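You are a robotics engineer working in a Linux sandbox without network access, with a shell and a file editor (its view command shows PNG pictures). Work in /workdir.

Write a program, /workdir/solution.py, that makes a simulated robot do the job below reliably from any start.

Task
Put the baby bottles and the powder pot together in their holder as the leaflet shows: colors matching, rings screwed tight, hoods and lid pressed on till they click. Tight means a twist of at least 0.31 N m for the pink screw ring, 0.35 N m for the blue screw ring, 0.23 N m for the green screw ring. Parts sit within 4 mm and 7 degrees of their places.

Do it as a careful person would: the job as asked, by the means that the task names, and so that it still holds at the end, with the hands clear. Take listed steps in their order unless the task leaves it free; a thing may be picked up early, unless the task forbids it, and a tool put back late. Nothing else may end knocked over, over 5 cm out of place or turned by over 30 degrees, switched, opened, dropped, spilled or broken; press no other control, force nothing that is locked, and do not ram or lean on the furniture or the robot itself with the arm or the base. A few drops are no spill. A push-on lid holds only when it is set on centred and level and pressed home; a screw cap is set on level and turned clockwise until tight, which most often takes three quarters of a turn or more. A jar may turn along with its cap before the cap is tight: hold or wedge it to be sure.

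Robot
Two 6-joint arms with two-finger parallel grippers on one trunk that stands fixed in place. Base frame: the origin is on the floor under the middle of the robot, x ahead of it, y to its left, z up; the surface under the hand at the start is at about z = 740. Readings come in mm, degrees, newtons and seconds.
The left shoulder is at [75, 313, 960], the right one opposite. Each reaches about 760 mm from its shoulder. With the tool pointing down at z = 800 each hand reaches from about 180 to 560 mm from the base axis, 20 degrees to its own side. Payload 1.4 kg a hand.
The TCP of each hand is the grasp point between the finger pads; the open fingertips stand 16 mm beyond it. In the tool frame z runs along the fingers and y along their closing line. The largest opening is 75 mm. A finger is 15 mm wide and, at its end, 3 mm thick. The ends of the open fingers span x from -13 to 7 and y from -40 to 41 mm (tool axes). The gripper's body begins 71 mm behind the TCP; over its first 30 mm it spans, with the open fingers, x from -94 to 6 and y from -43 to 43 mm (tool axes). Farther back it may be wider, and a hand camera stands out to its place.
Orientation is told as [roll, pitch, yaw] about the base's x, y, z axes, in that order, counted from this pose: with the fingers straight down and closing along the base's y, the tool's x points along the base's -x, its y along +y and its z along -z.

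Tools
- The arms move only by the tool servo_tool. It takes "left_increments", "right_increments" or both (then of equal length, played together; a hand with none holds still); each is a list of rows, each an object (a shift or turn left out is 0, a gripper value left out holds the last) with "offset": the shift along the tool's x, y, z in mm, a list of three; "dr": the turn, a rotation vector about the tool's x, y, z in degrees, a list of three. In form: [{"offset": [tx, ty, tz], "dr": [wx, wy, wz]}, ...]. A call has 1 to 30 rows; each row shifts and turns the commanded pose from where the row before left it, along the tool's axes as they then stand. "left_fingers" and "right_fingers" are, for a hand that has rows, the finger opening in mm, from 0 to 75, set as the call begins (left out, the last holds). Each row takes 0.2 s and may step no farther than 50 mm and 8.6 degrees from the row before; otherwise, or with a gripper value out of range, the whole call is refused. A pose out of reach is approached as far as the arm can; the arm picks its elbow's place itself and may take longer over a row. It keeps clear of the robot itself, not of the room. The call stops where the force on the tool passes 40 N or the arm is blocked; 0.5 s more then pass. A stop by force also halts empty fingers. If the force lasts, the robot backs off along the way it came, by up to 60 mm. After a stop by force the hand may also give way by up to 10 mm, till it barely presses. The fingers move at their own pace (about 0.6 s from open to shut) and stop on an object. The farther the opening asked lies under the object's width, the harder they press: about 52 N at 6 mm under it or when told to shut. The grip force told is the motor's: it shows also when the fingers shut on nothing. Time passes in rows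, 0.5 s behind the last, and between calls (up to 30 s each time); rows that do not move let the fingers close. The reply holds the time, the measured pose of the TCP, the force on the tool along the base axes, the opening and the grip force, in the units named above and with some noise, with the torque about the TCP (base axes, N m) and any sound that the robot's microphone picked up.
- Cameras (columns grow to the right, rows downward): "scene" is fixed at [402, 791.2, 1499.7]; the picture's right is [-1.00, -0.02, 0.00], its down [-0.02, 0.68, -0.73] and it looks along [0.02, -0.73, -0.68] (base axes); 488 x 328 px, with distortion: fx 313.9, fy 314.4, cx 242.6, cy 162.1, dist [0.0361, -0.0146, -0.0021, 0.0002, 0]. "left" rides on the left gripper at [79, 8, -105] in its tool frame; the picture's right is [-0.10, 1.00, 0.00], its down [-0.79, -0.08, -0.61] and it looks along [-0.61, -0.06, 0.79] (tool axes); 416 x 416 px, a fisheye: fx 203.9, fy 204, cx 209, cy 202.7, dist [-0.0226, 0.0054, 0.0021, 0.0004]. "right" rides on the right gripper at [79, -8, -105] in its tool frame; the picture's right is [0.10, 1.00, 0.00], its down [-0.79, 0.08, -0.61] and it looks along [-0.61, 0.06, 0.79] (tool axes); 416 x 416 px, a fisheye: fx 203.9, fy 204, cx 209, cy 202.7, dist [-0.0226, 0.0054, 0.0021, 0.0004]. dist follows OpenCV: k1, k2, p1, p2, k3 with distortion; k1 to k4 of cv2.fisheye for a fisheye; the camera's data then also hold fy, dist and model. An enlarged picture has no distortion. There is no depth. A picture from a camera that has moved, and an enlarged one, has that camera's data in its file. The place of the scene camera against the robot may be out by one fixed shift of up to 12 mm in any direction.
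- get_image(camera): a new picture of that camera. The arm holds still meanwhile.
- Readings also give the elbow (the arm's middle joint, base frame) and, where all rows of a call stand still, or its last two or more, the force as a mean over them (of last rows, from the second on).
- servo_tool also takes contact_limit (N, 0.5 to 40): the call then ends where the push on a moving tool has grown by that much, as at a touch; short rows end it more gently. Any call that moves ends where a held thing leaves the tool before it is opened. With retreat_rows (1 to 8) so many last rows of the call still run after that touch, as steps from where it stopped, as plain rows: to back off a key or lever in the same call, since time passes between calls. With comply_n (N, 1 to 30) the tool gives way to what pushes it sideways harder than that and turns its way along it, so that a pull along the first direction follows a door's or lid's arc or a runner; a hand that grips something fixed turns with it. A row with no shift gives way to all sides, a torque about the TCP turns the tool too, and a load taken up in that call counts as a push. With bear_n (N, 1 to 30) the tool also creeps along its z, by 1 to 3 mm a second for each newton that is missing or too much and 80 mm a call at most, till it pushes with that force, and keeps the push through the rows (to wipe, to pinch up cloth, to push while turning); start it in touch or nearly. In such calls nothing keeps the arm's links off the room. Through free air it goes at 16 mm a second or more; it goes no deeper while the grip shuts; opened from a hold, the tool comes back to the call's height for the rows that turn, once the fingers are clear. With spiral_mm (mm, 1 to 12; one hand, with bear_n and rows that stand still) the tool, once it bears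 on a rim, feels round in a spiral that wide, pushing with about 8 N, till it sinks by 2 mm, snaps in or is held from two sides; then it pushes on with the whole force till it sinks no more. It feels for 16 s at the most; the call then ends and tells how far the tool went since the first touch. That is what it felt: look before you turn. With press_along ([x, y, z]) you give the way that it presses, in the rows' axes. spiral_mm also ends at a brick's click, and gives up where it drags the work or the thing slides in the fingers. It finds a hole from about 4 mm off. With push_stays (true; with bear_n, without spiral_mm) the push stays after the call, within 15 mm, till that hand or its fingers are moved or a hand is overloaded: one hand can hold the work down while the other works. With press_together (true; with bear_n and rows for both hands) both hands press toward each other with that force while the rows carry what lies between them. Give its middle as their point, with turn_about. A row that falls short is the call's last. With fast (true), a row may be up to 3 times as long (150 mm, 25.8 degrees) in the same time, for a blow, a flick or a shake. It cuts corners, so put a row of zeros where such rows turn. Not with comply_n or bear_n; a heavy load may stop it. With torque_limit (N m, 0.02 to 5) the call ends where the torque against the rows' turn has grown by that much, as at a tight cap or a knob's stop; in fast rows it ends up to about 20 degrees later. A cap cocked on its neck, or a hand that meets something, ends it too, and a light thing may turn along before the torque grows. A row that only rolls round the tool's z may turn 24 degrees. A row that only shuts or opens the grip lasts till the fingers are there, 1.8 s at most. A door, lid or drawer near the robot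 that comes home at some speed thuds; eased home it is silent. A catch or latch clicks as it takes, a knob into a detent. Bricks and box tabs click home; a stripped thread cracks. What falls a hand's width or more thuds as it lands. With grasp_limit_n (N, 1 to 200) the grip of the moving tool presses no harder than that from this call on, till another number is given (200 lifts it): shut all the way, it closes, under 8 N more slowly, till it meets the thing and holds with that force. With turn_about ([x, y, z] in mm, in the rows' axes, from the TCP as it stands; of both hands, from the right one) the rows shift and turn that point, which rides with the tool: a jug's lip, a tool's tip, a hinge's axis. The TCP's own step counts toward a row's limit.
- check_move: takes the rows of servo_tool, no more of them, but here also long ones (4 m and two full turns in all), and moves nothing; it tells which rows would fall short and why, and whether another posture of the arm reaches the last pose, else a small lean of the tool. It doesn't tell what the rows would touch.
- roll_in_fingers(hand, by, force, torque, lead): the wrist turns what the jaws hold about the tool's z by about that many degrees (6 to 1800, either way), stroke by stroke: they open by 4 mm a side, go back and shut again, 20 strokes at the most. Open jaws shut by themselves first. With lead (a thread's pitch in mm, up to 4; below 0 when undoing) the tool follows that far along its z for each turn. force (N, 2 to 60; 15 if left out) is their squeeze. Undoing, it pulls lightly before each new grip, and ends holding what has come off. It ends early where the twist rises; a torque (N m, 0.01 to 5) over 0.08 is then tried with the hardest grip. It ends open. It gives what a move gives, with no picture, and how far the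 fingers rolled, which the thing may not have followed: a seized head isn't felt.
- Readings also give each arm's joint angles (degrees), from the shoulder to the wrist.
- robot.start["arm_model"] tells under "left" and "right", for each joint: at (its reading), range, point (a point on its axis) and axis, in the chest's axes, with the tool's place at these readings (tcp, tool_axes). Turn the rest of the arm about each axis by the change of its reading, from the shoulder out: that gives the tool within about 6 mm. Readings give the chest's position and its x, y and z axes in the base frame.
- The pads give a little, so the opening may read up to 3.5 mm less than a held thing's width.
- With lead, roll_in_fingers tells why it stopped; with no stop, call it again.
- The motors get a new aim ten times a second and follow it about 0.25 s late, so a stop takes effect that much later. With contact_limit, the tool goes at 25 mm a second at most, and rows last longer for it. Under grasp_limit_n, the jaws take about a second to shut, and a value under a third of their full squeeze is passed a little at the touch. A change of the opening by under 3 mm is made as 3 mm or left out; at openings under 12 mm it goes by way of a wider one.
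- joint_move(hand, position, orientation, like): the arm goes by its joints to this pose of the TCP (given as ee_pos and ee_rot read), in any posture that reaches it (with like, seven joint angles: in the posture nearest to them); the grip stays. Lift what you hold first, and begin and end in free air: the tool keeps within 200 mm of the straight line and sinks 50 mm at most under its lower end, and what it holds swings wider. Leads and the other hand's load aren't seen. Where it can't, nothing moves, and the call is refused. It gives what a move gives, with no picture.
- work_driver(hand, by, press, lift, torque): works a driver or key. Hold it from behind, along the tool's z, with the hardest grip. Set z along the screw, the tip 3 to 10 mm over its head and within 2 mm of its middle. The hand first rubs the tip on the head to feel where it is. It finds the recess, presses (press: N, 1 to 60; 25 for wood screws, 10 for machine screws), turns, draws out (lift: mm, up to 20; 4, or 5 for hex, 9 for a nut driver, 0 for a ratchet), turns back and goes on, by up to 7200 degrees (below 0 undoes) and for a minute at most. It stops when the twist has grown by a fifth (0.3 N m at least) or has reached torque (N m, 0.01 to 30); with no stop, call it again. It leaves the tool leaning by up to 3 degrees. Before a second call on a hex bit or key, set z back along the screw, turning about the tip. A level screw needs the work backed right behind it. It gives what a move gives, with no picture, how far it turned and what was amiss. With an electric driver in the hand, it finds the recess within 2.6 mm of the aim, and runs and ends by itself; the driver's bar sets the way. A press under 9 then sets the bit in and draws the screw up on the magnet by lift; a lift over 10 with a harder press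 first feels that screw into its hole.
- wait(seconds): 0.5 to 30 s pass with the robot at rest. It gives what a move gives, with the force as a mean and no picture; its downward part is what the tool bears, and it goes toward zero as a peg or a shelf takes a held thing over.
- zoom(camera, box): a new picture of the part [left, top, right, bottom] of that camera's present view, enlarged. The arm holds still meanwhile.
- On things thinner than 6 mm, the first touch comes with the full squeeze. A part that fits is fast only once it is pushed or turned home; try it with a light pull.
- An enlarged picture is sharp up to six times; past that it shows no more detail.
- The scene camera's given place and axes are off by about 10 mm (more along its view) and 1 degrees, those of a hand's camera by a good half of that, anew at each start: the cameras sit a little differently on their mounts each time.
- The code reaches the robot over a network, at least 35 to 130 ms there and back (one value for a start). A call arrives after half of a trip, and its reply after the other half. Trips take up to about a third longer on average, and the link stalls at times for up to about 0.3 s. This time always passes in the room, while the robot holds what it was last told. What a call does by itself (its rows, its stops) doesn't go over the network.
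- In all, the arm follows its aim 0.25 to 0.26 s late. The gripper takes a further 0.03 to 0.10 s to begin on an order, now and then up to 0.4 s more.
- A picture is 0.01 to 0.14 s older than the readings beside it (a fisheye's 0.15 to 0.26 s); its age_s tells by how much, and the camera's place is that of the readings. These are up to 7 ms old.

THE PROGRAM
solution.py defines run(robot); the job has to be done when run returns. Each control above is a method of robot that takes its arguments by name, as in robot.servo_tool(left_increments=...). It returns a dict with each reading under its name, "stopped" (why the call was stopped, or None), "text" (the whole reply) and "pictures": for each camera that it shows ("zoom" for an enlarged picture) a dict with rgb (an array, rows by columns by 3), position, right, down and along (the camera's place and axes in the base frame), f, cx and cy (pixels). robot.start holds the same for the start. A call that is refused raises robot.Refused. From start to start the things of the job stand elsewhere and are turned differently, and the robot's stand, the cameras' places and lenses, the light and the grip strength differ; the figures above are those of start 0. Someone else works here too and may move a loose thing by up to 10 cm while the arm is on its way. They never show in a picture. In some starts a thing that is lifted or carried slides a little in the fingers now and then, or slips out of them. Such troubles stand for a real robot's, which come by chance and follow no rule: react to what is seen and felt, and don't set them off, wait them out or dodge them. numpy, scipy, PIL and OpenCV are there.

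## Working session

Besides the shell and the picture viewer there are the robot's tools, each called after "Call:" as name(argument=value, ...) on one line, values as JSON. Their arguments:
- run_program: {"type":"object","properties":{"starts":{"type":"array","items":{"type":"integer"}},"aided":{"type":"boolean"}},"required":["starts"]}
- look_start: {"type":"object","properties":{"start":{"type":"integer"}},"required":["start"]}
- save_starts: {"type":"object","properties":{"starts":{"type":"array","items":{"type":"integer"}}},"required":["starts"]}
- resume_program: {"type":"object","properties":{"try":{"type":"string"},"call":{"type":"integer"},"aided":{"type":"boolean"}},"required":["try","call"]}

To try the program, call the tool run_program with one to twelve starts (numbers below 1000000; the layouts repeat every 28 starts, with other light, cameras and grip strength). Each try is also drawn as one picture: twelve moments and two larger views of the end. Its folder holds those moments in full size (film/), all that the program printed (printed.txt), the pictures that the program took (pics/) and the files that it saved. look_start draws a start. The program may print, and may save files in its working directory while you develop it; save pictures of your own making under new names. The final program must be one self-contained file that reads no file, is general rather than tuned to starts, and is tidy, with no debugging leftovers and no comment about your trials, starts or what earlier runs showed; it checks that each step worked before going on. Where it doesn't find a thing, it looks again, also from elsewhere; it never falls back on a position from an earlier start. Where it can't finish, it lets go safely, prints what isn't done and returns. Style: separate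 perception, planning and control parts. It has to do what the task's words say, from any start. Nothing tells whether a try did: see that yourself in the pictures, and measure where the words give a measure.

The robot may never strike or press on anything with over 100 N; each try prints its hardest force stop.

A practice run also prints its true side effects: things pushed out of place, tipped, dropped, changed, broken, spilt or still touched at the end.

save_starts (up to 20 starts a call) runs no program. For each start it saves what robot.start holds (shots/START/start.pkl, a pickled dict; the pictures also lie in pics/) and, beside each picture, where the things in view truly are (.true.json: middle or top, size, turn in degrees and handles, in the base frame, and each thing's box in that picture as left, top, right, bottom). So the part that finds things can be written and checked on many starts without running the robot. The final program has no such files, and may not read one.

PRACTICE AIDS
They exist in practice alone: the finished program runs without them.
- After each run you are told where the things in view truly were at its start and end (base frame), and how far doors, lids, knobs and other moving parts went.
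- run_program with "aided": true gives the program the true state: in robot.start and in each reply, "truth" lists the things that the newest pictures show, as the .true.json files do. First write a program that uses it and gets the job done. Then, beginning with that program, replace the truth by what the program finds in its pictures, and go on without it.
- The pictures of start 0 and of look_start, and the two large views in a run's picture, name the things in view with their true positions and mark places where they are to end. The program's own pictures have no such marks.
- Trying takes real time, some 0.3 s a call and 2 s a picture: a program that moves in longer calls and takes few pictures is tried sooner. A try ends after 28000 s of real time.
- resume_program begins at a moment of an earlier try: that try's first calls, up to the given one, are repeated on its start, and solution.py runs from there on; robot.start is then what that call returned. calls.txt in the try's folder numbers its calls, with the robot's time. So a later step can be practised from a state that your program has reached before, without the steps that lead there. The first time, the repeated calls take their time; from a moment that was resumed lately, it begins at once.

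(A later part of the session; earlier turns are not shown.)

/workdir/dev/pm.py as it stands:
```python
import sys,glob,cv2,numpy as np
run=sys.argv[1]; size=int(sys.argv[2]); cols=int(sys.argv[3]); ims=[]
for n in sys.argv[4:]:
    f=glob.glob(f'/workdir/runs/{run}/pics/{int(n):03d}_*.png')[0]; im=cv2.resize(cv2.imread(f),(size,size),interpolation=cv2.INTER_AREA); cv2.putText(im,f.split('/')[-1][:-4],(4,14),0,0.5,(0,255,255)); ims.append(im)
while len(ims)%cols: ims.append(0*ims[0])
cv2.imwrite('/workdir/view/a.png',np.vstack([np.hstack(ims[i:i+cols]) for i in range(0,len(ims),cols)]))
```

```bash
cd /workdir; sed -n 192,226p src/j_job.py; sed -n 326,720p src/j_job.py
```

```text
    # ----- Moving -----

    def park(self, arm):
        if length((arm.tool - parking_pose(arm.hand))[:3, 3]) > 25:
            self.follow(arm, parking_pose(arm.hand), arm.opening)

    def travel(self, arm, tool, opening=None):
        """Takes the tool through the air to a pose, with the other arm out of the way."""
        for other in self.arms.values():
            if other is not arm:
                self.park(other)
        self.follow(arm, tool, opening)

    def follow(self, arm, tool, opening):
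        hold = self.hold if self.hold and self.hold.hand == arm.hand else None
        obstacles = self.planner.others(*self.carried()) if hold else self.parts
        level = hold and hold.part.kind != "vent" and min(hold.part.axis[2], (tool @ hold.inside)[2, 2]) > 0.9
        upright = hold.inside[:3, 2] if level else None
        goal = arm.model.nearest(tool)
        if joint_room(goal) < -2:
            raise Mishap("it is out of reach")
        route = self.planner.route(arm.hand, arm.q, goal, max(opening or 0, arm.opening), obstacles,
                                   hold.skin if hold else np.zeros((0, 3)), upright)
        fingers = {} if hold else {arm.hand + "_fingers": float(np.clip(opening, 0, WIDEST))}
        self.check(arm, arm.move(route, 30.0 if hold else 42.0, **fingers))

    def check(self, arm, stopped=None):
        """Makes sure that a move has met nothing and that the hand still holds what it held."""
        if self.hold and self.hold.hand == arm.hand and not arm.holds(self.hold.handling):
            load = self.carried()
            shift_all(load, self.hold.origin @ inverse(self.hold.part.pose))
            self.hold, self.unsure = None, True
            raise Mishap("it slipped out of the fingers")
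        if stopped:
            self.unsure = True
        self.lay_down(arm, end)

    def seat_stance(self, arm, well):
        end = self.planner.stance(self.hold, self.hold.part.seated(well), arm.tool)
        if end is None:
            raise Mishap("its place can't be reached")
        return end

    def sight_seat(self, arm, well):
        """Looks at the held part and at its stack; tells the tool's pose at the seat."""
        hold, stack, tried = self.hold, self.planner.stack(well), []
        for _ in range(4):
            hover = shifted(self.seat_stance(arm, well), hold.handling.lift * Z)
            tried.append(self.planner.viewpoint(hold, hover, stack[-1], tried))
            self.travel(arm, tried[-1])
            if self.glance(arm) > 25:
                continue
            self.look_at_held(arm)
            if hold.part.kind == "teat" and abs(hold.foot[0]) > 7.5:
                raise Mishap("it sits at the edge of the fingers")
            if hold.part.kind in PUSH_ON and hold.swung:
                raise Mishap("it has swung in the fingers")
            foot = self.look_at_stack(arm, stack)
            if foot is not None:
                return shifted(self.seat_stance(arm, well), foot - well.foot)
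        raise self.doubt(stack)

    def close_in(self, arm, well, end):
        """Brings the held part from high over its seat to just over it, by sight; tells the seat's place."""
        hold, handling = self.hold, self.hold.handling
        seat = apply(end, hold.foot)
        self.travel(arm, shifted(end, handling.lift * Z))
        seat = np.r_[self.look_at_seat(arm, well, seat)[:2], seat[2]]
        for _ in range(3):
            over = shifted(end, seat - apply(end, hold.foot))
            tools = [shifted(over, height * Z) for height in (arm.tool[2, 3] - over[2, 3], handling.gate)]
            self.check(arm, arm.line(*tools, speed=10.0, rest=2))
            arm.adapt(0.8)
            before, seat = seat, self.look_at_seat(arm, well, seat)
            if length(flat(seat - before)) < 4.5:
                break
        return seat

    def lower_on(self, arm, well, end, aside):
        """Lowers the held part onto its seat, or that far aside of it; tells the seat's place and if it is down."""
        hold, kind = self.hold, self.hold.part.kind
        seat = self.close_in(arm, well, end)
        point = apply(hold.inside, hold.part.shape.centre * (kind == "vent"))
        aside = (aside + hold.handling.bias) * unit(flat(arm.tool[:3, 0]))
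        arm.centre(point, seat + aside, 0.7)
        if kind == "teat":
            seat = self.look_at_seat(arm, well, seat)
            arm.centre(point, seat + aside, 0.7)
            if length(flat(seat + aside - apply(arm.tool, hold.foot))) > 2.6:   # it would be tipped off the knob
                return seat, False
        self.check(arm, arm.line(shifted(arm.tool, (seat - apply(arm.tool, hold.foot))[2] * Z), speed=6.0, rest=1))
        if kind == "teat":
            return seat, self.slide_on(arm, seat)
        if kind == "vent":
            self.look_at_held(arm)
        else:
            self.check(arm, arm.push(hold.foot, 5))
            if not self.is_down(arm, seat):
                arm.feel_round()
                self.check(arm)
        if kind == "ring" and not self.is_down(arm, seat):   # it may be on its thread, and have slid in the fingers
            self.look_at_held(arm)
        return seat, self.is_down(arm, seat)

    def is_down(self, arm, seat):
        there = arm.tool @ self.hold.inside
        return there[2, 3] - seat[2] < self.hold.handling.leeway and angle_between(there[:3, 2], Z) < 12

    def slide_on(self, arm, seat):
        """Pushes a teat down by its rim, as it fits the vent's knob only while it is round.

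        Tells if it is on the knob; it sits low then, and can't be squeezed flat. If not, the fingers have it again.
        """
        hold, place = self.hold, arm.tool @ self.hold.inside
        place = self.rest_on_rim(arm, place, place[2, 3] - seat[2] + hold.handling.early + 3)
        arm.shut(hold.handling)
        self.check(arm)
        hold.inside = inverse(arm.tool) @ place
        return place[2, 3] < seat[2] - 2.5 or arm.opening > hold.handling.width + 1.2

    def clicked(self, heard):
        """Whether there has been a click since that many sounds were heard."""
        return any("snap" in sound or "click" in sound for sound in self.body.sounds[heard:])

    def press(self, arm, point, heard):
        """Presses down ever harder at a point in tool axes, till there is a click; tells if there was one."""
        first = apply(arm.tool, point)
        for force in (11, 17, 22, 27, 32):
            strayed = length((apply(arm.tool, point) - first) * [1.0, 1.0, 0.5]) > 8
            if self.clicked(heard) or strayed or arm.push(point, force):
                break
        arm.relax()
        return self.clicked(heard)

    def seat(self, arm, well):
        """Sets what the hand holds in its place, and presses it home if it is a hood or the lid."""
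        part, lift, heard = self.hold.part, self.hold.handling.lift, len(self.body.sounds)
        for aside in (0.0, 0.0, 2.0, -2.0):
            seat, down = self.lower_on(arm, well, self.sight_seat(arm, well), aside)
            if down or part.kind in PUSH_ON and self.clicked(heard):
                break
            self.rise(arm, lift)
        else:
            raise Mishap("it does not go into its place")
        if part.kind in PUSH_ON and self.press(arm, self.hold.foot, heard):
            self.fast.add(part)
        part.pose, part.well = part.seated(well).pose, well
        self.release(arm, max(lift, 50.0))
        if part.kind not in PUSH_ON or part not in self.fast:
            self.inspect(arm, part, seat - HANDLING[part.kind].early * (part.kind != "ring") * Z)

    def inspect(self, arm, part, seat):
        """Makes sure that a part sits on its seat; one that does not counts as loose again."""
        expected, enough = part.at(pose(seat)), 0.85 if part.kind in PUSH_ON else 0.55
        found, score = fit_seated(arm.close_up([expected], 16), expected, self.planner.others(part), enough)
        miss = (found.centre - expected.centre) / (2.0 if part.kind == "vent" else 1.0)
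        askew = angle_between(found.axis, Z) > (16 if part.kind == "vent" else 8)
        high = miss[2] > HANDLING[part.kind].leeway + 2 and part.kind not in ("ring", "teat")
        if score > 0.35 and length(flat(miss)) < 10 and not high and not askew:
            return
        self.hops[part] += 1
        part.pose, part.well = shifted(found.pose, flat(part.foot - seat)), None
        self.unsure |= score < 0.35
        raise Mishap("it does not sit right")

    def carry(self, carry):
        arm = self.arms[carry.hand]
        if not self.take(arm, carry):
            self.failures[carry.part.name] += 0.4
        elif carry.goal.well:
            self.seat(arm, carry.goal.well)
        else:
            self.hops[carry.part] += 1
            self.relay(arm, carry.goal)
            self.holder_set |= carry.part.kind == "well"

    # ----- Screwing and pressing -----

    def screw(self, arm, stroke):
        """One stroke: grips the ring and turns it under a push."""
        handling = HANDLING["ring"]
        if not arm.grip(handling):
            raise Mishap("the fingers did not get hold of it")
        self.check(arm, arm.push(handling.depth * Z, RING_PUSH))
        self.check(arm, arm.move(arm.model.joints(stroke[1:]), 47.0, pushing=True))
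        arm.open(handling.opening)

    def screw_down(self, ring):
        """Turns a ring till the bottle turns along in its well; from then on the stack is one feeder."""
        hand, stroke = self.planner.somehow(self.planner.stroke, ring)
        arm, handling, stack = self.arms[hand], HANDLING["ring"], self.planner.stack(ring.well)
        self.travel(arm, shifted(stroke[0], handling.lift * Z), handling.opening)
        if self.glance(arm) > 20:
            return
        seen, score = fit_tilted(arm.close_up([ring], 12), ring.at(shifted(ring.pose, 4 * Z)),
                                 self.planner.others(ring), 10.0, (10, 10, 3), 0.0)
        if score < 0.35:
            raise self.doubt(stack)
        stroke = shifted(self.planner.stroke(ring, [hand])[1], flat(seen.foot - ring.foot))
        self.travel(arm, shifted(stroke[0], handling.lift * Z), handling.opening)
        self.descend(arm, stroke[0], handling.lift)
        for count in range(int(np.ceil(THREAD / (10 * len(stroke) - 10)))):
            if count:
                self.check(arm, arm.move(arm.model.joints(stroke[::-1]), 47.0))
            self.screw(arm, stroke)
        self.rise(arm, handling.lift)
        self.parts[:] = self.planner.others(*stack[1:]) + [Part("feeder", ring.colour, pose()).seated(ring.well)]
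        self.planner.stacks[ring.colour] = ("feeder", "hood")

    def steady(self, helper, grip):
        """The second hand looks at the feeder that the first one holds, and grips its body."""
        feeder, = self.carried()
        self.check(helper, helper.line(grip @ pose(-60 * Z), speed=20.0))
        seen, score = fit_tilted(helper.close_up([feeder], 12), feeder, self.planner.others(feeder), 14.0, 8, 2.0)
        if score < 0.3:
            raise Mishap("the second hand does not see it")
        grip = shifted(grip, apply(seen.pose, STEADYING.height * Z) - apply(grip, STEADYING.depth * Z))
        self.check(helper, helper.line(grip @ pose(-40 * Z), grip, speed=10.0))
        helper.centre(np.zeros(3), grip[:3, 3], 1.8)
        if not helper.grip(STEADYING):
            raise Mishap("the second hand did not get hold of it")

    def twist(self, arm, helper):
        """Turns the ring of a steadied feeder well past the torque asked for; tells if it got there.

        The joints' friction adds to the torque read at the ring and takes from that read at the bottle.
        """
        feeder, = self.carried()
        axis, centre, tight = feeder.axis, feeder.centre, TIGHT[feeder.colour]
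        efforts = {own.hand: (apply(inverse(own.tool), centre), way * RING_PUSH * axis, way * (2 * tight + 0.1) * axis)
                   for own, way in ((arm, -1), (helper, 1))}
        firsts, turns, idle, most = (arm.tool, helper.tool), np.zeros(2), 0.0, 0.0
        self.check(arm, self.body.exert(efforts))
        for _ in range(int(TWIST / 4)):
            step = np.clip(idle + SQUEEZE + 2 - np.ptp(turns), 3, 6)
            goal = turned(firsts[0], turn(-min(turns[0] + step, TWIST) * axis), centre)
            self.check(arm, arm.line(goal, speed=12.0, rest=2, pushing=True))
            turns = np.array([turn_vector(first[:3, :3] @ own.tool[:3, :3].T) @ axis
                              for own, first in zip((arm, helper), firsts)])
            felt = np.subtract(arm.reading("ft_torque"), helper.reading("ft_torque")) @ axis / 2
            most = max(most, felt)
            idle = np.ptp(turns) if most < 0.2 else idle
            if np.ptp(turns) - idle > SQUEEZE + 7 * (most < 1.5 * tight + 0.1) or felt > 1.1:
                break
        return most > 1.35 * tight + 0.08

    def tighten(self, feeder):
        """Lifts a feeder out of its well, tightens its ring between both hands and puts it back."""
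        well, carry = feeder.well, self.planner.somehow(self.planner.lifting, feeder)
        arm, helper = self.arms[carry.hand], self.arms[OTHER[carry.hand]]
        if carry.part is not feeder:
            return self.carry(carry)
        if not self.take(arm, carry):
            raise Mishap("it has moved")
        self.look_at_held(arm)
        tool, grip = self.planner.meeting(self.hold)
        self.travel(arm, tool)
        self.look_at_held(arm)
        self.follow(helper, grip @ pose(-STAND_OFF * Z), WIDEST)
        try:
            self.steady(helper, grip)
            if self.twist(arm, helper):
                self.fast.add(feeder)
        finally:
            self.body.exert({arm.hand: IDLE, helper.hand: IDLE})
            helper.open(WIDEST)
            helper.line(helper.tool @ pose(-45 * Z), grip @ pose(-STAND_OFF * Z), speed=20.0)
        self.seat(arm, well)
        if feeder not in self.fast:
            raise Mishap("it does not get tight")

    def press_home(self, part):
        """Presses on the top of a hood or lid that has not clicked yet; if that fails, it is to be set on anew."""
        hand, tool = self.planner.touch(part)
        arm, heard = self.arms[hand], len(self.body.sounds)
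        self.travel(arm, shifted(tool, 40 * Z), 0.0)
        if self.glance(arm) > 20:
            return
        seat = self.look_at_stack(arm, [part.well, part])
        if seat is None:
            raise self.doubt([part.well, part])
        tool = shifted(self.planner.touch(part)[1], flat(seat - part.well.foot))
        self.check(arm, arm.line(tool, speed=10.0))
        clicked = self.press(arm, FINGERTIP * Z, heard)
        self.rise(arm, 40.0)
        if not clicked:
            part.well = None
            raise Mishap("it does not click")
        self.fast.add(part)

    # ----- The steps in their order -----

    def done(self, part):
        return not part.loose and (part in self.fast or part.kind not in PUSH_ON + ("ring", "feeder"))

    def next_part(self):
        """The first part in the leaflet's order that is not done and whose stack is ready for it."""
        ready = []
        for part in self.parts:
            if self.done(part) or self.failures[part.name] >= ATTEMPTS * (2 if part.kind in ("vent", "teat") else 1):
                continue
            well = part.well or self.planner.well_for(part)
            below = [p for p in self.planner.stack(well)[1:] if p is not part and self.done(p)]
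            if len(below) == self.planner.stacks[well.colour].index(part.kind):
                ready.append(part)
        return min(ready, default=None, key=lambda p: (STEPS.index(p.kind), self.failures[p.name] // 2, p.loose,
                                                       -self.hops[p], strain(p.centre).min()))

    def prepare(self):
        """The carry that has to come before the holder is filled, if there is one."""
        if any(part.well for part in self.parts) or self.failures["holder"] >= ATTEMPTS:
            self.planner.site = self.planner.wells
            return None
        carry = None if self.holder_set else self.planner.somehow(self.planner.holder_carry)
        if carry is None:
            self.holder_set, self.planner.site = True, self.planner.wells
        return carry or self.planner.somehow(self.planner.rescue)

    def step(self):
        """Takes the next step; tells False when there is none left."""
        name, carry, self.planner.grace = "holder", None, 0.0
        for arm in self.arms.values():
            arm.command = None
        try:
            if self.unsure:
                self.look_round()
            carry = self.prepare()
            if carry is None:
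                part = self.next_part()
                if part is None:
                    self.unsure = bool(self.missing) and self.surveys < 6
                    return self.unsure
                name = part.name
                if not part.loose:
                    {"ring": self.screw_down, "feeder": self.tighten}.get(part.kind, self.press_home)(part)
                    return True
                carry = self.planner.somehow(self.planner.next_carry, part, self.hops[part])
            self.carry(carry)
        except SETBACKS as setback:
            print(f"{name}: {setback}")
            self.failures[name] += 1
            self.unsure |= carry is None and int(self.failures[name]) == 2
            self.planner.failed += [carry] if carry else []
            self.let_go()
        return True

    def put_away(self, arm):
        end = self.planner.refuge(self.hold, arm.tool)
        if end is None:
            raise Mishap("there is no room to put it down")
        self.travel(arm, shifted(end, 40 * Z))
        self.lay_down(arm, end)

    def put_aside(self, arm):
        """Takes what the hand holds, as it hangs there, over a free place and lowers it."""
        self.carried()
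        for ways in itertools.islice(self.planner.resting_places(self.hold.part), 40):
            tool = shifted(arm.tool, flat(ways[0].centre - self.hold.part.centre)) if ways else None
            if ways and joint_room(arm.model.joints(tool)) > 5:
                self.travel(arm, tool)
                break
        self.put_down_here(arm)

    def put_down_here(self, arm):
        """Lowers what the hand holds till it touches something."""
        self.rise(arm, TABLE - min(part.skin[:, 2].min() for part in self.carried()), contact_limit=8)
        self.unsure = True
        self.leave(arm)

    def withdraw(self, arm):
        self.hold = None
        if arm.tool[2, 3] < TABLE + 190:
            if arm.reading("grasp_force") > 2 and arm.opening > 2:
                arm.open(min(arm.opening + 14, WIDEST))
            self.rise(arm, 55.0)

    def let_go(self):
        """Puts down whatever a hand holds and takes the hands clear of the parts."""
        for remedy in (self.put_away, self.put_aside, self.put_down_here):
            if self.hold:
                attempt(remedy, self.arms[self.hold.hand])
        for arm in self.arms.values():
            attempt(self.withdraw, arm)

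    def assemble(self):
        self.take_stock()
        for _ in range(MOST_STEPS):
            if not self.step():
                break
        for arm in self.arms.values():
            attempt(self.park, arm)

    def report(self):
        undone = [f"{colour} {kind} (not found)" for kind, colour in self.missing]
        undone += [part.name for part in self.parts if not self.done(part)]
        print("Not done: " + ", ".join(undone) if undone else "All parts are in their places, tight and clicked.")


def run(robot):
    job = Job(robot)
    attempt(job.assemble)
    job.report()
```

```bash
cd /workdir; sed -n 60,175p runs/086_start333/calls.txt | awk '{printf "%s %s %s; ", $1,$2,$4}'; echo; ls runs/086_start333/pics | grep png | head -90 | tr '\n' ' '; cat runs/086_start333/pics/030_*.json | head -40 | tr -d '\n '
```

```text
60 111.2 servo_tool; 61 111.2 get_image; 62 111.5 zoom; 63 112.4 servo_tool; 64 114.1 servo_tool; 65 115.3 servo_tool; 66 116.9 servo_tool; 67 118.5 joint_move; 68 120.8 servo_tool; 69 120.9 get_image; 70 121.2 zoom; 71 123.2 servo_tool; 72 125.2 servo_tool; 73 126.4 servo_tool; 74 127.9 servo_tool; 75 129.5 servo_tool; 76 131.4 servo_tool; 77 133.0 servo_tool; 78 138.0 servo_tool; 79 138.0 get_image; 80 139.0 servo_tool; 81 140.7 servo_tool; 82 142.5 servo_tool; 83 144.2 servo_tool; 84 145.4 servo_tool; 85 147.0 servo_tool; 86 151.9 joint_move; 87 155.6 servo_tool; 88 156.4 joint_move; 89 162.0 servo_tool; 90 162.0 get_image; 91 162.4 zoom; 92 164.8 servo_tool; 93 166.8 servo_tool; 94 168.9 servo_tool; 95 170.5 servo_tool; 96 172.9 servo_tool; 97 172.9 get_image; 98 173.3 zoom; 99 173.4 zoom; 100 174.7 servo_tool; 101 174.7 zoom; 102 176.8 servo_tool; 103 176.9 zoom; 104 178.6 servo_tool; 105 180.2 servo_tool; 106 181.7 servo_tool; 107 184.1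 servo_tool; 108 185.8 servo_tool; 109 187.6 servo_tool; 110 188.8 servo_tool; 111 190.3 servo_tool; 112 190.4 zoom; 113 192.1 joint_move; 114 196.5 servo_tool; 115 196.5 get_image; 116 197.0 zoom; 117 199.2 servo_tool; 118 201.2 servo_tool; 119 203.4 servo_tool; 120 204.9 servo_tool; 121 209.4 servo_tool; 122 209.5 get_image; 123 209.9 zoom; 124 210.1 zoom; 125 211.3 servo_tool; 126 211.4 zoom; 127 213.5 servo_tool; 128 213.5 zoom; 129 216.0 servo_tool; 130 217.8 servo_tool; 131 219.5 servo_tool; 132 220.7 servo_tool; 133 222.2 servo_tool; 134 222.3 zoom; 135 223.8 joint_move; 136 227.6 servo_tool; 137 227.6 get_image; 138 228.1 zoom; 139 230.3 servo_tool; 140 232.3 servo_tool; 141 233.8 servo_tool; 142 236.2 servo_tool; 143 237.8 servo_tool; 144 241.4 servo_tool; 145 241.5 get_image; 146 242.0 zoom; 147 242.4 zoom; 148 243.7 servo_tool; 149 243.7 zoom; 150 246.1 servo_tool; 151 246.2 zoom; 152 248.1 servo_tool; 153 249.7 servo_tool; 154 251.2 servo_tool; 155 252.8 servo_tool; 156 255.0 servo_tool; 157 255.8 joint_move; 158 257.5 servo_tool; 159 274.3 servo_tool; 160 275.1 joint_move; 161 276.6 servo_tool; 162 278.3 servo_tool; 163 278.4 get_image; 164 278.9 zoom; 165 279.2 zoom; 166 281.1 servo_tool; 167 281.2 zoom; 168 283.5 servo_tool; 169 283.6 zoom; 170 285.5 servo_tool; 171 287.1 servo_tool; 172 288.6 servo_tool; 173 290.2 servo_tool; 174 292.9 servo_tool; 175 293.9 joint_move; 
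000_left.png 000_right.png 000_scene.png 005_zoom.png 006_zoom.png 009_zoom.png 010_zoom.png 012_left.png 013_right.png 015_left.png 016_right.png 019_left.png 020_right.png 022_left.png 023_right.png 026_left.png 027_right.png 029_left.png 030_right.png 033_left.png 034_right.png 037_left.png 038_right.png 040_left.png 041_right.png 044_left.png 045_right.png 052_left.png 059_right.png 060_zoom.png 073_right.png 074_zoom.png 083_right.png 084_zoom.png 095_right.png 108_left.png 109_zoom.png 116_left.png 117_zoom.png 118_zoom.png 121_zoom.png 123_zoom.png 133_zoom.png 137_left.png 138_zoom.png 145_left.png 146_zoom.png 147_zoom.png 149_zoom.png 151_zoom.png 158_zoom.png 161_left.png 162_zoom.png 170_left.png 171_zoom.png 172_zoom.png 174_zoom.png 176_zoom.png 190_left.png 191_zoom.png 192_zoom.png 194_zoom.png 196_zoom.png 216_left.png 217_right.png 219_left.png 220_right.png 222_left.png 223_right.png 226_left.png 227_right.png 229_left.png 230_right.png 232_left.png 233_right.png 235_left.png 236_right.png 239_left.png 240_right.png 242_left.png 243_right.png 245_left.png 246_right.png 250_left.png 251_zoom.png 261_left.png 262_zoom.png 263_zoom.png 265_zoom.png 267_zoom.png {"position":[374.3,-307.5,1090.9],"right":[-0.092,0.9949,-0.0421],"down":[0.4695,0.0806,0.8793],"along":[0.8781,0.0611,-0.4745],"f":203.9,"cx":209.0,"cy":202.7,"fy":204.0,"dist":[-0.0226,0.0054,0.0021,0.0004],"model":"fisheye","age_s":0.19}
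```

View /workdir/runs/086_start333/film.png

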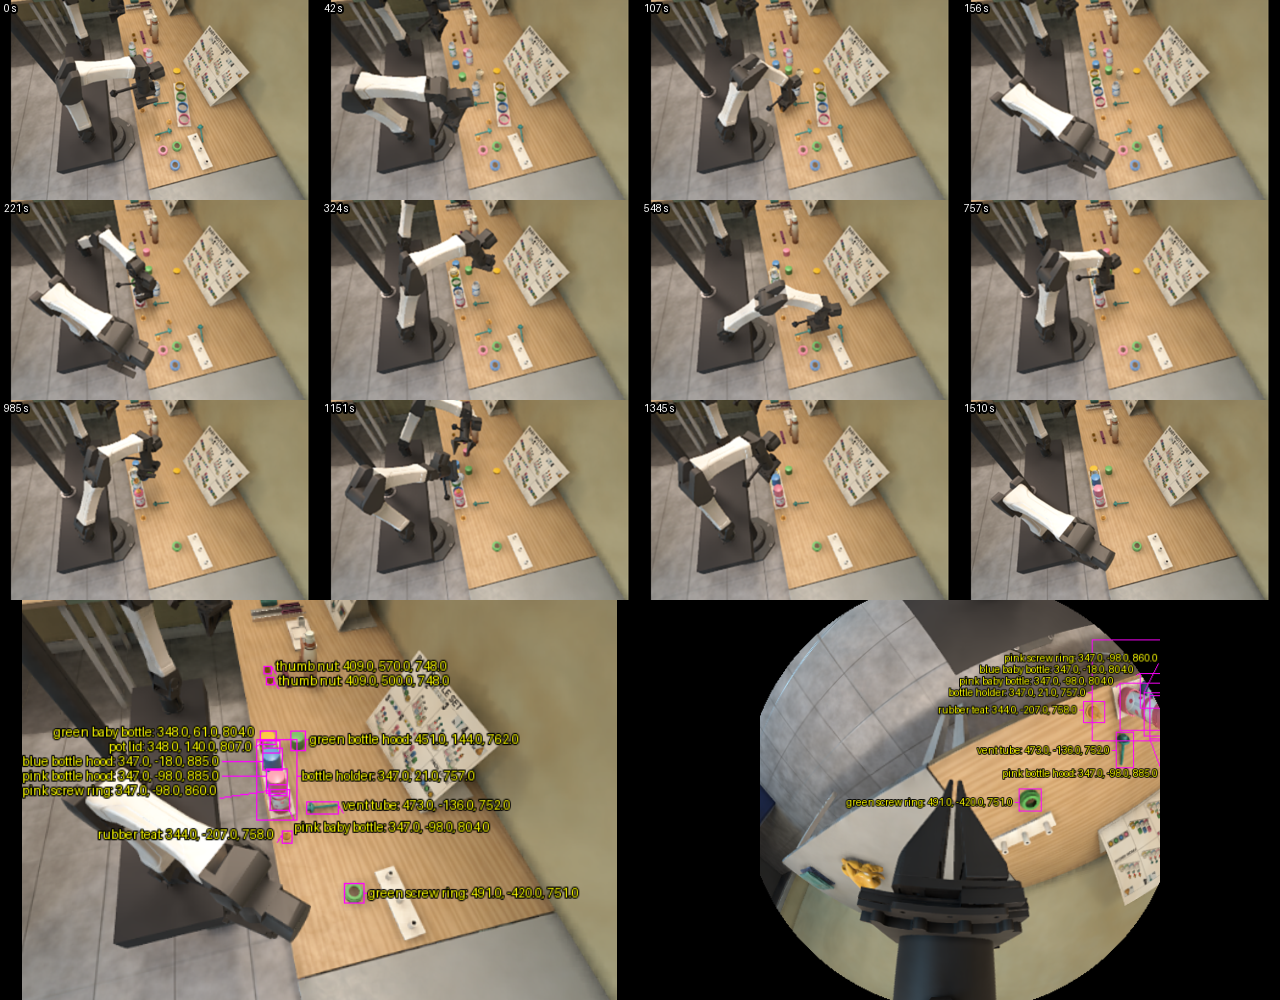

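```bash
cd /workdir; sed -n 175,290p runs/086_start333/calls.txt | awk '{printf "%s %s %s; ", $1,$2,$4}'; echo; ls runs/086_start333/pics | grep png | sed -n 84,130p | tr '\n' ' '; python3 dev/pm.py 086_start333 256 5 171 172 174 176 191 192 194 196 251 262 263 265 267 $(ls runs/086_start333/pics | grep png | sed -n 91,92p | cut -c1-3)
```

```text
175 293.9 joint_move; 176 298.1 servo_tool; 177 299.6 servo_tool; 178 301.4 servo_tool; 179 303.2 servo_tool; 180 304.3 servo_tool; 181 305.9 servo_tool; 182 307.5 servo_tool; 183 308.3 joint_move; 184 310.5 servo_tool; 185 311.3 joint_move; 186 313.6 servo_tool; 187 313.7 get_image; 188 313.7 get_image; 189 317.5 servo_tool; 190 317.6 get_image; 191 317.6 get_image; 192 320.4 servo_tool; 193 320.4 get_image; 194 320.5 get_image; 195 324.1 servo_tool; 196 324.1 get_image; 197 324.1 get_image; 198 329.5 servo_tool; 199 329.6 get_image; 200 329.6 get_image; 201 333.6 servo_tool; 202 333.7 get_image; 203 333.7 get_image; 204 337.7 servo_tool; 205 337.8 get_image; 206 337.8 get_image; 207 343.2 servo_tool; 208 343.2 get_image; 209 343.3 get_image; 210 346.9 servo_tool; 211 346.9 get_image; 212 347.0 get_image; 213 349.8 servo_tool; 214 349.8 get_image; 215 349.9 get_image; 216 382.4 servo_tool; 217 386.5 servo_tool; 218 386.6 get_image; 219 386.9 zoom; 220 389.1 servo_tool; 221 390.7 servo_tool; 222 392.3 servo_tool; 223 393.8 servo_tool; 224 396.0 servo_tool; 225 397.5 servo_tool; 226 404.2 servo_tool; 227 405.6 servo_tool; 228 405.6 get_image; 229 405.9 zoom; 230 406.3 zoom; 231 408.0 servo_tool; 232 408.1 zoom; 233 410.5 servo_tool; 234 410.5 zoom; 235 412.5 servo_tool; 236 414.1 servo_tool; 237 416.4 servo_tool; 238 418.2 servo_tool; 239 419.9 servo_tool; 240 421.1 servo_tool; 241 422.8 servo_tool; 242 422.8 zoom; 243 424.8 servo_tool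; 244 425.6 joint_move; 245 431.4 servo_tool; 246 432.2 joint_move; 247 434.5 servo_tool; 248 434.6 get_image; 249 434.6 get_image; 250 437.2 servo_tool; 251 437.3 get_image; 252 437.3 get_image; 253 440.9 servo_tool; 254 441.0 get_image; 255 441.0 get_image; 256 443.8 servo_tool; 257 443.9 get_image; 258 443.9 get_image; 259 449.7 servo_tool; 260 449.7 get_image; 261 449.8 get_image; 262 452.8 servo_tool; 263 452.8 get_image; 264 452.9 get_image; 265 456.1 servo_tool; 266 456.1 get_image; 267 456.2 get_image; 268 461.9 servo_tool; 269 462.0 get_image; 270 462.0 get_image; 271 464.8 servo_tool; 272 464.9 get_image; 273 464.9 get_image; 274 468.5 servo_tool; 275 468.5 get_image; 276 468.6 get_image; 277 491.2 servo_tool; 278 494.4 servo_tool; 279 494.4 get_image; 280 495.0 zoom; 281 497.3 servo_tool; 282 499.2 servo_tool; 283 501.4 servo_tool; 284 503.1 servo_tool; 285 504.7 servo_tool; 286 504.8 get_image; 287 505.2 zoom; 288 505.6 zoom; 289 506.9 servo_tool; 290 507.0 zoom; 
250_left.png 251_zoom.png 261_left.png 262_zoom.png 263_zoom.png 265_zoom.png 267_zoom.png 275_zoom.png 282_left.png 283_right.png 285_left.png 286_right.png 288_left.png 289_right.png 291_left.png 292_right.png 295_left.png 296_right.png 298_left.png 299_right.png 301_left.png 302_right.png 304_left.png 305_right.png 307_left.png 308_right.png 310_left.png 311_right.png 315_right.png 316_zoom.png 322_right.png 323_zoom.png 324_zoom.png 326_zoom.png 328_zoom.png 335_zoom.png 338_right.png 339_zoom.png 349_right.png 350_zoom.png 357_right.png 358_zoom.png 365_right.png 366_zoom.png 367_zoom.png 369_zoom.png 371_zoom.png 
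```

View /workdir/view/a.png

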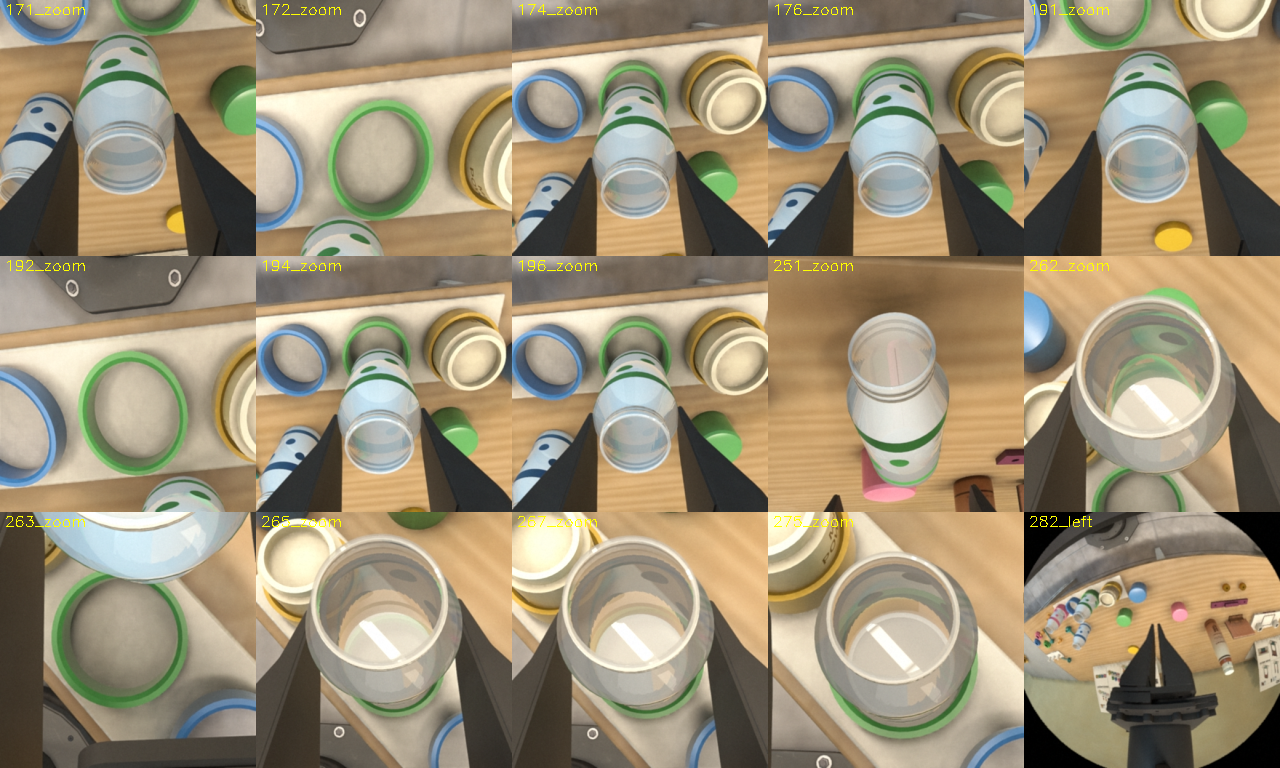

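```bash
cd /workdir; sed -n 30,260p src/e_search.py
```

```text
def patches(picture, part, view, thorough):
    """For each patch of the part's colour: its middle, or pixels all over it where it is larger than the part."""
    mask = ((picture.paint(part) > 0.5) & view).astype(np.uint8)
    _, labels, stats, middles = cv2.connectedComponentsWithStats(mask)
    for label in np.flatnonzero(stats[1:, cv2.CC_STAT_AREA] >= 12) + 1:
        pixel = picture.pixel_size(picture.on_level(middles[label], TABLE + 30))
        size = stats[label, cv2.CC_STAT_AREA] * pixel ** 2 / part.shape.patch
        seeds = middles[label][None][:int(0.2 < size < 2.6)]
        if size > 1.5 and thorough:
            step = int(12 / pixel) + 1
            seeds = np.vstack([seeds, step * np.argwhere(labels[::step, ::step] == label)[:, ::-1]])
        spots = picture.on_level(seeds, TABLE + 30)
        yield seeds[(spots[:, 0] > 100) & (spots[:, 0] < 900) & (np.abs(spots[:, 1]) < 950)]


def guesses(picture, part, pixel, tilt, height):
    """The ways in which the part may rest at a tilt so that its colour shows at the pixel."""
    lying = 0 < tilt < 180
    for azimuth in range(0, 360, 15) if lying else [0]:
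        rest = resting_pose(np.zeros(3), azimuth, tilt, height)
        mark = apply(rest, part.shape.mark)
        spot = picture.on_level(pixel, mark[2])
        bulge = 0.75 * part.shape.radius * (part.kind == "bottle" and not lying)
        yield part.at(shifted(rest, spot - mark + bulge * unit(flat(spot - picture.eye))))


def judge(picture, part, search, others=(), loose=6.0):
    """Fits a part near a guess and scores the fit from 0 to 1; loose tells how far its height may be off."""
    tilt = (3, 3, 10) if abs(part.axis[2]) < 0.9 else 0
    fit = fit_parts(picture, [part], search, (30, 30, loose), tilt, others)
    found = part.at(fit.motion @ part.pose)
    score = np.sqrt(fit.quality * overlap(picture, found, others)) * ramp(fit.share, 0.3, 0.7)
    return Sighting(picture, part.kind, part.colour, inverse(picture.camera) @ found.pose, float(score))


def detect(picture, wanted, known=(), thorough=False, fallen=False):
    """All that looks like one of the wanted (kind, colour) pairs and is none of the known parts."""
    found, view = [], picture.open_view(known)
    for kind, colour in sorted(set(wanted)):
        part = Part(kind, colour, pose())
        rests = USUAL_RESTS.get(kind, [(0, 0)]) + fallen * FALLEN_RESTS.get(kind, [])
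        for seeds, rest in itertools.product(patches(picture, part, view, thorough), rests):
            if 0 < rest[0] < 180 and len(seeds) > 8:
                seeds = seeds[::len(seeds) // 8]
            rough = [(overlap(picture, guess), guess)
                     for seed in seeds for guess in guesses(picture, part, seed, *rest)]
            rough.sort(key=lambda item: -item[0])
            found += [judge(picture, guess, 14.0, known) for score, guess in rough[:1 + 3 * thorough] if score > 0.12]
    return [sighting for sighting in found if sighting.score > 0.3]


def calibrate(pictures, tracks):
    """Adjusts the arm models so that all sightings of each part agree, and tells where the parts' centres lie."""
    models = list(dict.fromkeys(picture.model for picture in pictures))
    sightings = [sighting for track in tracks for sighting in track]
    owner = np.repeat(np.arange(len(tracks)), [len(track) for track in tracks])
    hands = np.array([s.picture.model.hand for s in sightings])
    q, slack = (np.array([getattr(s.picture, key) for s in sightings]) for key in ("q", "slack"))
    seen = np.array([apply(s.seen, SHAPES[s.kind].centre) for s in sightings])
    distance = length(seen)[:, None]
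    doubt = np.array([[2.0 if s.kind in ("teat", "vent", "well") else 1.0] for s in sightings])
    spots = np.array([np.median([s.part.centre for s in track], 0) for track in tracks])
    kinds = [track[0].kind for track in tracks]
    levels = np.array([TABLE + SHAPES[kind].centre[2] + PLATE * (kind == "well") for kind in kinds])
    loose = np.array([100.0 if kind == "vent" else 0.5 for kind in kinds])
    size = len(ArmModel.USUAL)
    known = {}

    def cameras(model, terms):
        key = model.hand, terms.tobytes()
        if key not in known:
            model.adjust(terms)
            known[key] = model.tool(q, slack) @ model.mount * (hands == model.hand)[:, None, None]
        return known[key]

    def misfit(x, scale):
        terms, centres = x[:len(models) * size], spots + x[len(models) * size:].reshape(-1, 3)
        camera = sum(cameras(model, own) for model, own in zip(models, terms.reshape(-1, size)))
        expected = apply(inverse(camera), centres[owner][:, None])[:, 0]
        across = (unit(expected) - unit(seen)) * distance / (0.5 + 0.0015 * distance) / np.sqrt(doubt)
        deep = (length(expected)[:, None] / distance - 1) / (0.025 * doubt ** 2)
        misses = np.concatenate([across.ravel(), deep.ravel(), (centres[:, 2] - levels) / loose])
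        return np.r_[np.sign(misses) * scale * np.sqrt(np.log1p((misses / scale) ** 2)), terms]

    x = np.concatenate([model.terms for model in models] + [np.zeros(spots.size)])
    for scale in (10.0, 2.5):
        x = least_squares(misfit, x, args=(scale,), max_nfev=25, ftol=1e-4).x
        known.clear()
    for model, terms in zip(models, x[:len(models) * size].reshape(-1, size)):
        model.adjust(terms)
    for picture in pictures:
        picture.locate()
    return spots + x[len(models) * size:].reshape(-1, 3)


def gather(sightings, wanted, radius):
    """The best supported place for each wanted part, as lists of sightings; no two share a place."""
    centres = np.array([s.part.centre for s in sightings]).reshape(-1, 3)
    groups = []
    for seed, centre in zip(sightings, centres):
        near = [s for s, gap in zip(sightings, length(flat(centres - centre)))
                if gap < radius and (s.kind, s.colour) == (seed.kind, seed.colour)]
        groups.append(list({id(s.picture): s for s in sorted(near, key=lambda s: s.score)}.values()))
    groups.sort(key=lambda group: -sum(s.score ** 4 for s in group))
    tracks, missing, taken = [], list(wanted), []
    for group in groups:
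        centre = np.median([s.part.centre for s in group], 0)
        if (group[0].kind, group[0].colour) in missing and all(length(flat(centre - t)) > 28 for t in taken):
            missing.remove((group[0].kind, group[0].colour))
            tracks.append(group)
            taken.append(centre)
    return tracks


def merged(track, centre=None):
    """One part out of its sightings."""
    parts = [sighting.part for sighting in track]
    weights = np.array([s.score ** 4 / length(s.seen[:3, 3]) ** 2 for s in track])
    axes = np.array([part.axis for part in parts])
    leader = max(axes, key=lambda axis: weights[angle_between(axes, axis) < 20].sum())
    weights = weights * (angle_between(axes, leader) < 20)
    axis = unit(weights @ axes) if leader[2] < 0.9 else Z
    centre = weights @ np.array([part.centre for part in parts]) / weights.sum() if centre is None else centre
    return parts[0].at(pose(centre - parts[0].shape.centre[2] * axis, align(Z, axis)))


def holder_wells(middle, azimuth):
    return [Part("well", colour, resting_pose(middle + offset * direction(azimuth), azimuth, 0, PLATE))
            for colour, offset in zip(WELL_ORDER, WELL_OFFSETS)]


def holder_through(wells):
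    """All wells of the holder, from two or more of them that agree; none if there are no such."""
    for count in (4, 3, 2):
        for some in itertools.combinations(wells, count):
            offsets = np.array([WELL_OFFSETS[WELL_ORDER.index(well.colour)] for well in some])
            feet = np.array([flat(well.foot) for well in some])
            azimuth = heading((offsets - offsets.mean()) @ feet)
            middles = feet - np.outer(offsets, direction(azimuth))
            if np.ptp(offsets) > 0 and length(middles - middles.mean(0)).max() < 7:
                return holder_wells(middles.mean(0), azimuth)
    return []


def cross_check(pictures, parts, known=()):
    """Sightings of the parts in all the pictures that should show them."""
    sightings = [judge(picture, part, 5.0, [*known, *(p for p in parts if length(p.centre - part.centre) > 40)], 1.5)
                 for part in parts for picture in pictures
                 if length(part.centre - picture.eye) < 620 and picture.sees(part.centre)]
    return [sighting for sighting in sightings if sighting.score > 0.42]


def seek(pictures, wanted, known, fallen):
    """Those of the wanted parts on which two or more of the pictures agree."""
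    sightings = [s for picture in pictures for s in detect(picture, wanted, known, True, fallen)]
    leads = [merged(track) for track in gather(sightings, 4 * wanted, 16.0)]
    sightings = [sighting for lead in leads for sighting in cross_check(pictures, [lead], known)]
    return [merged(track) for track in gather(sightings, wanted, 16.0) if len(track) > 1]


def lacking(parts, stacks=STACKS):
    wanted = kit(stacks)
    for part in parts:
        wanted.remove((part.kind, part.colour))
    return wanted


def take_stock(pictures):
    """Calibrates the arms on the survey's pictures and tells where the parts are."""
    for model in {picture.model for picture in pictures}:
        model.tint = wood_tint([picture for picture in pictures if picture.model is model])
    sightings = [sighting for picture in pictures for sighting in detect(picture, KIT)]
    single = [item for item in KIT if KIT.count(item) == 1]
    for wanted, radius, least in ((single, 60.0, 0.55), (KIT, 20.0, 0.5)):
        tracks = gather([s for s in sightings if s.score > least], wanted, radius)
        calibrate(pictures, [track for track in tracks if len(track) > 1])
    leads = [merged(track) for track in gather(sightings, KIT + 2 * [("teat", "amber")], 16.0)]
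    tracks = [track for track in gather(cross_check(pictures, leads), KIT, 16.0) if len(track) > 1]
    parts = [merged(track, centre) for track, centre in zip(tracks, calibrate(pictures, tracks))]
    parts = holder_through([p for p in parts if p.kind == "well"]) + [p for p in parts if p.kind != "well"]
    return parts + seek(pictures, lacking(parts), parts, False)
```

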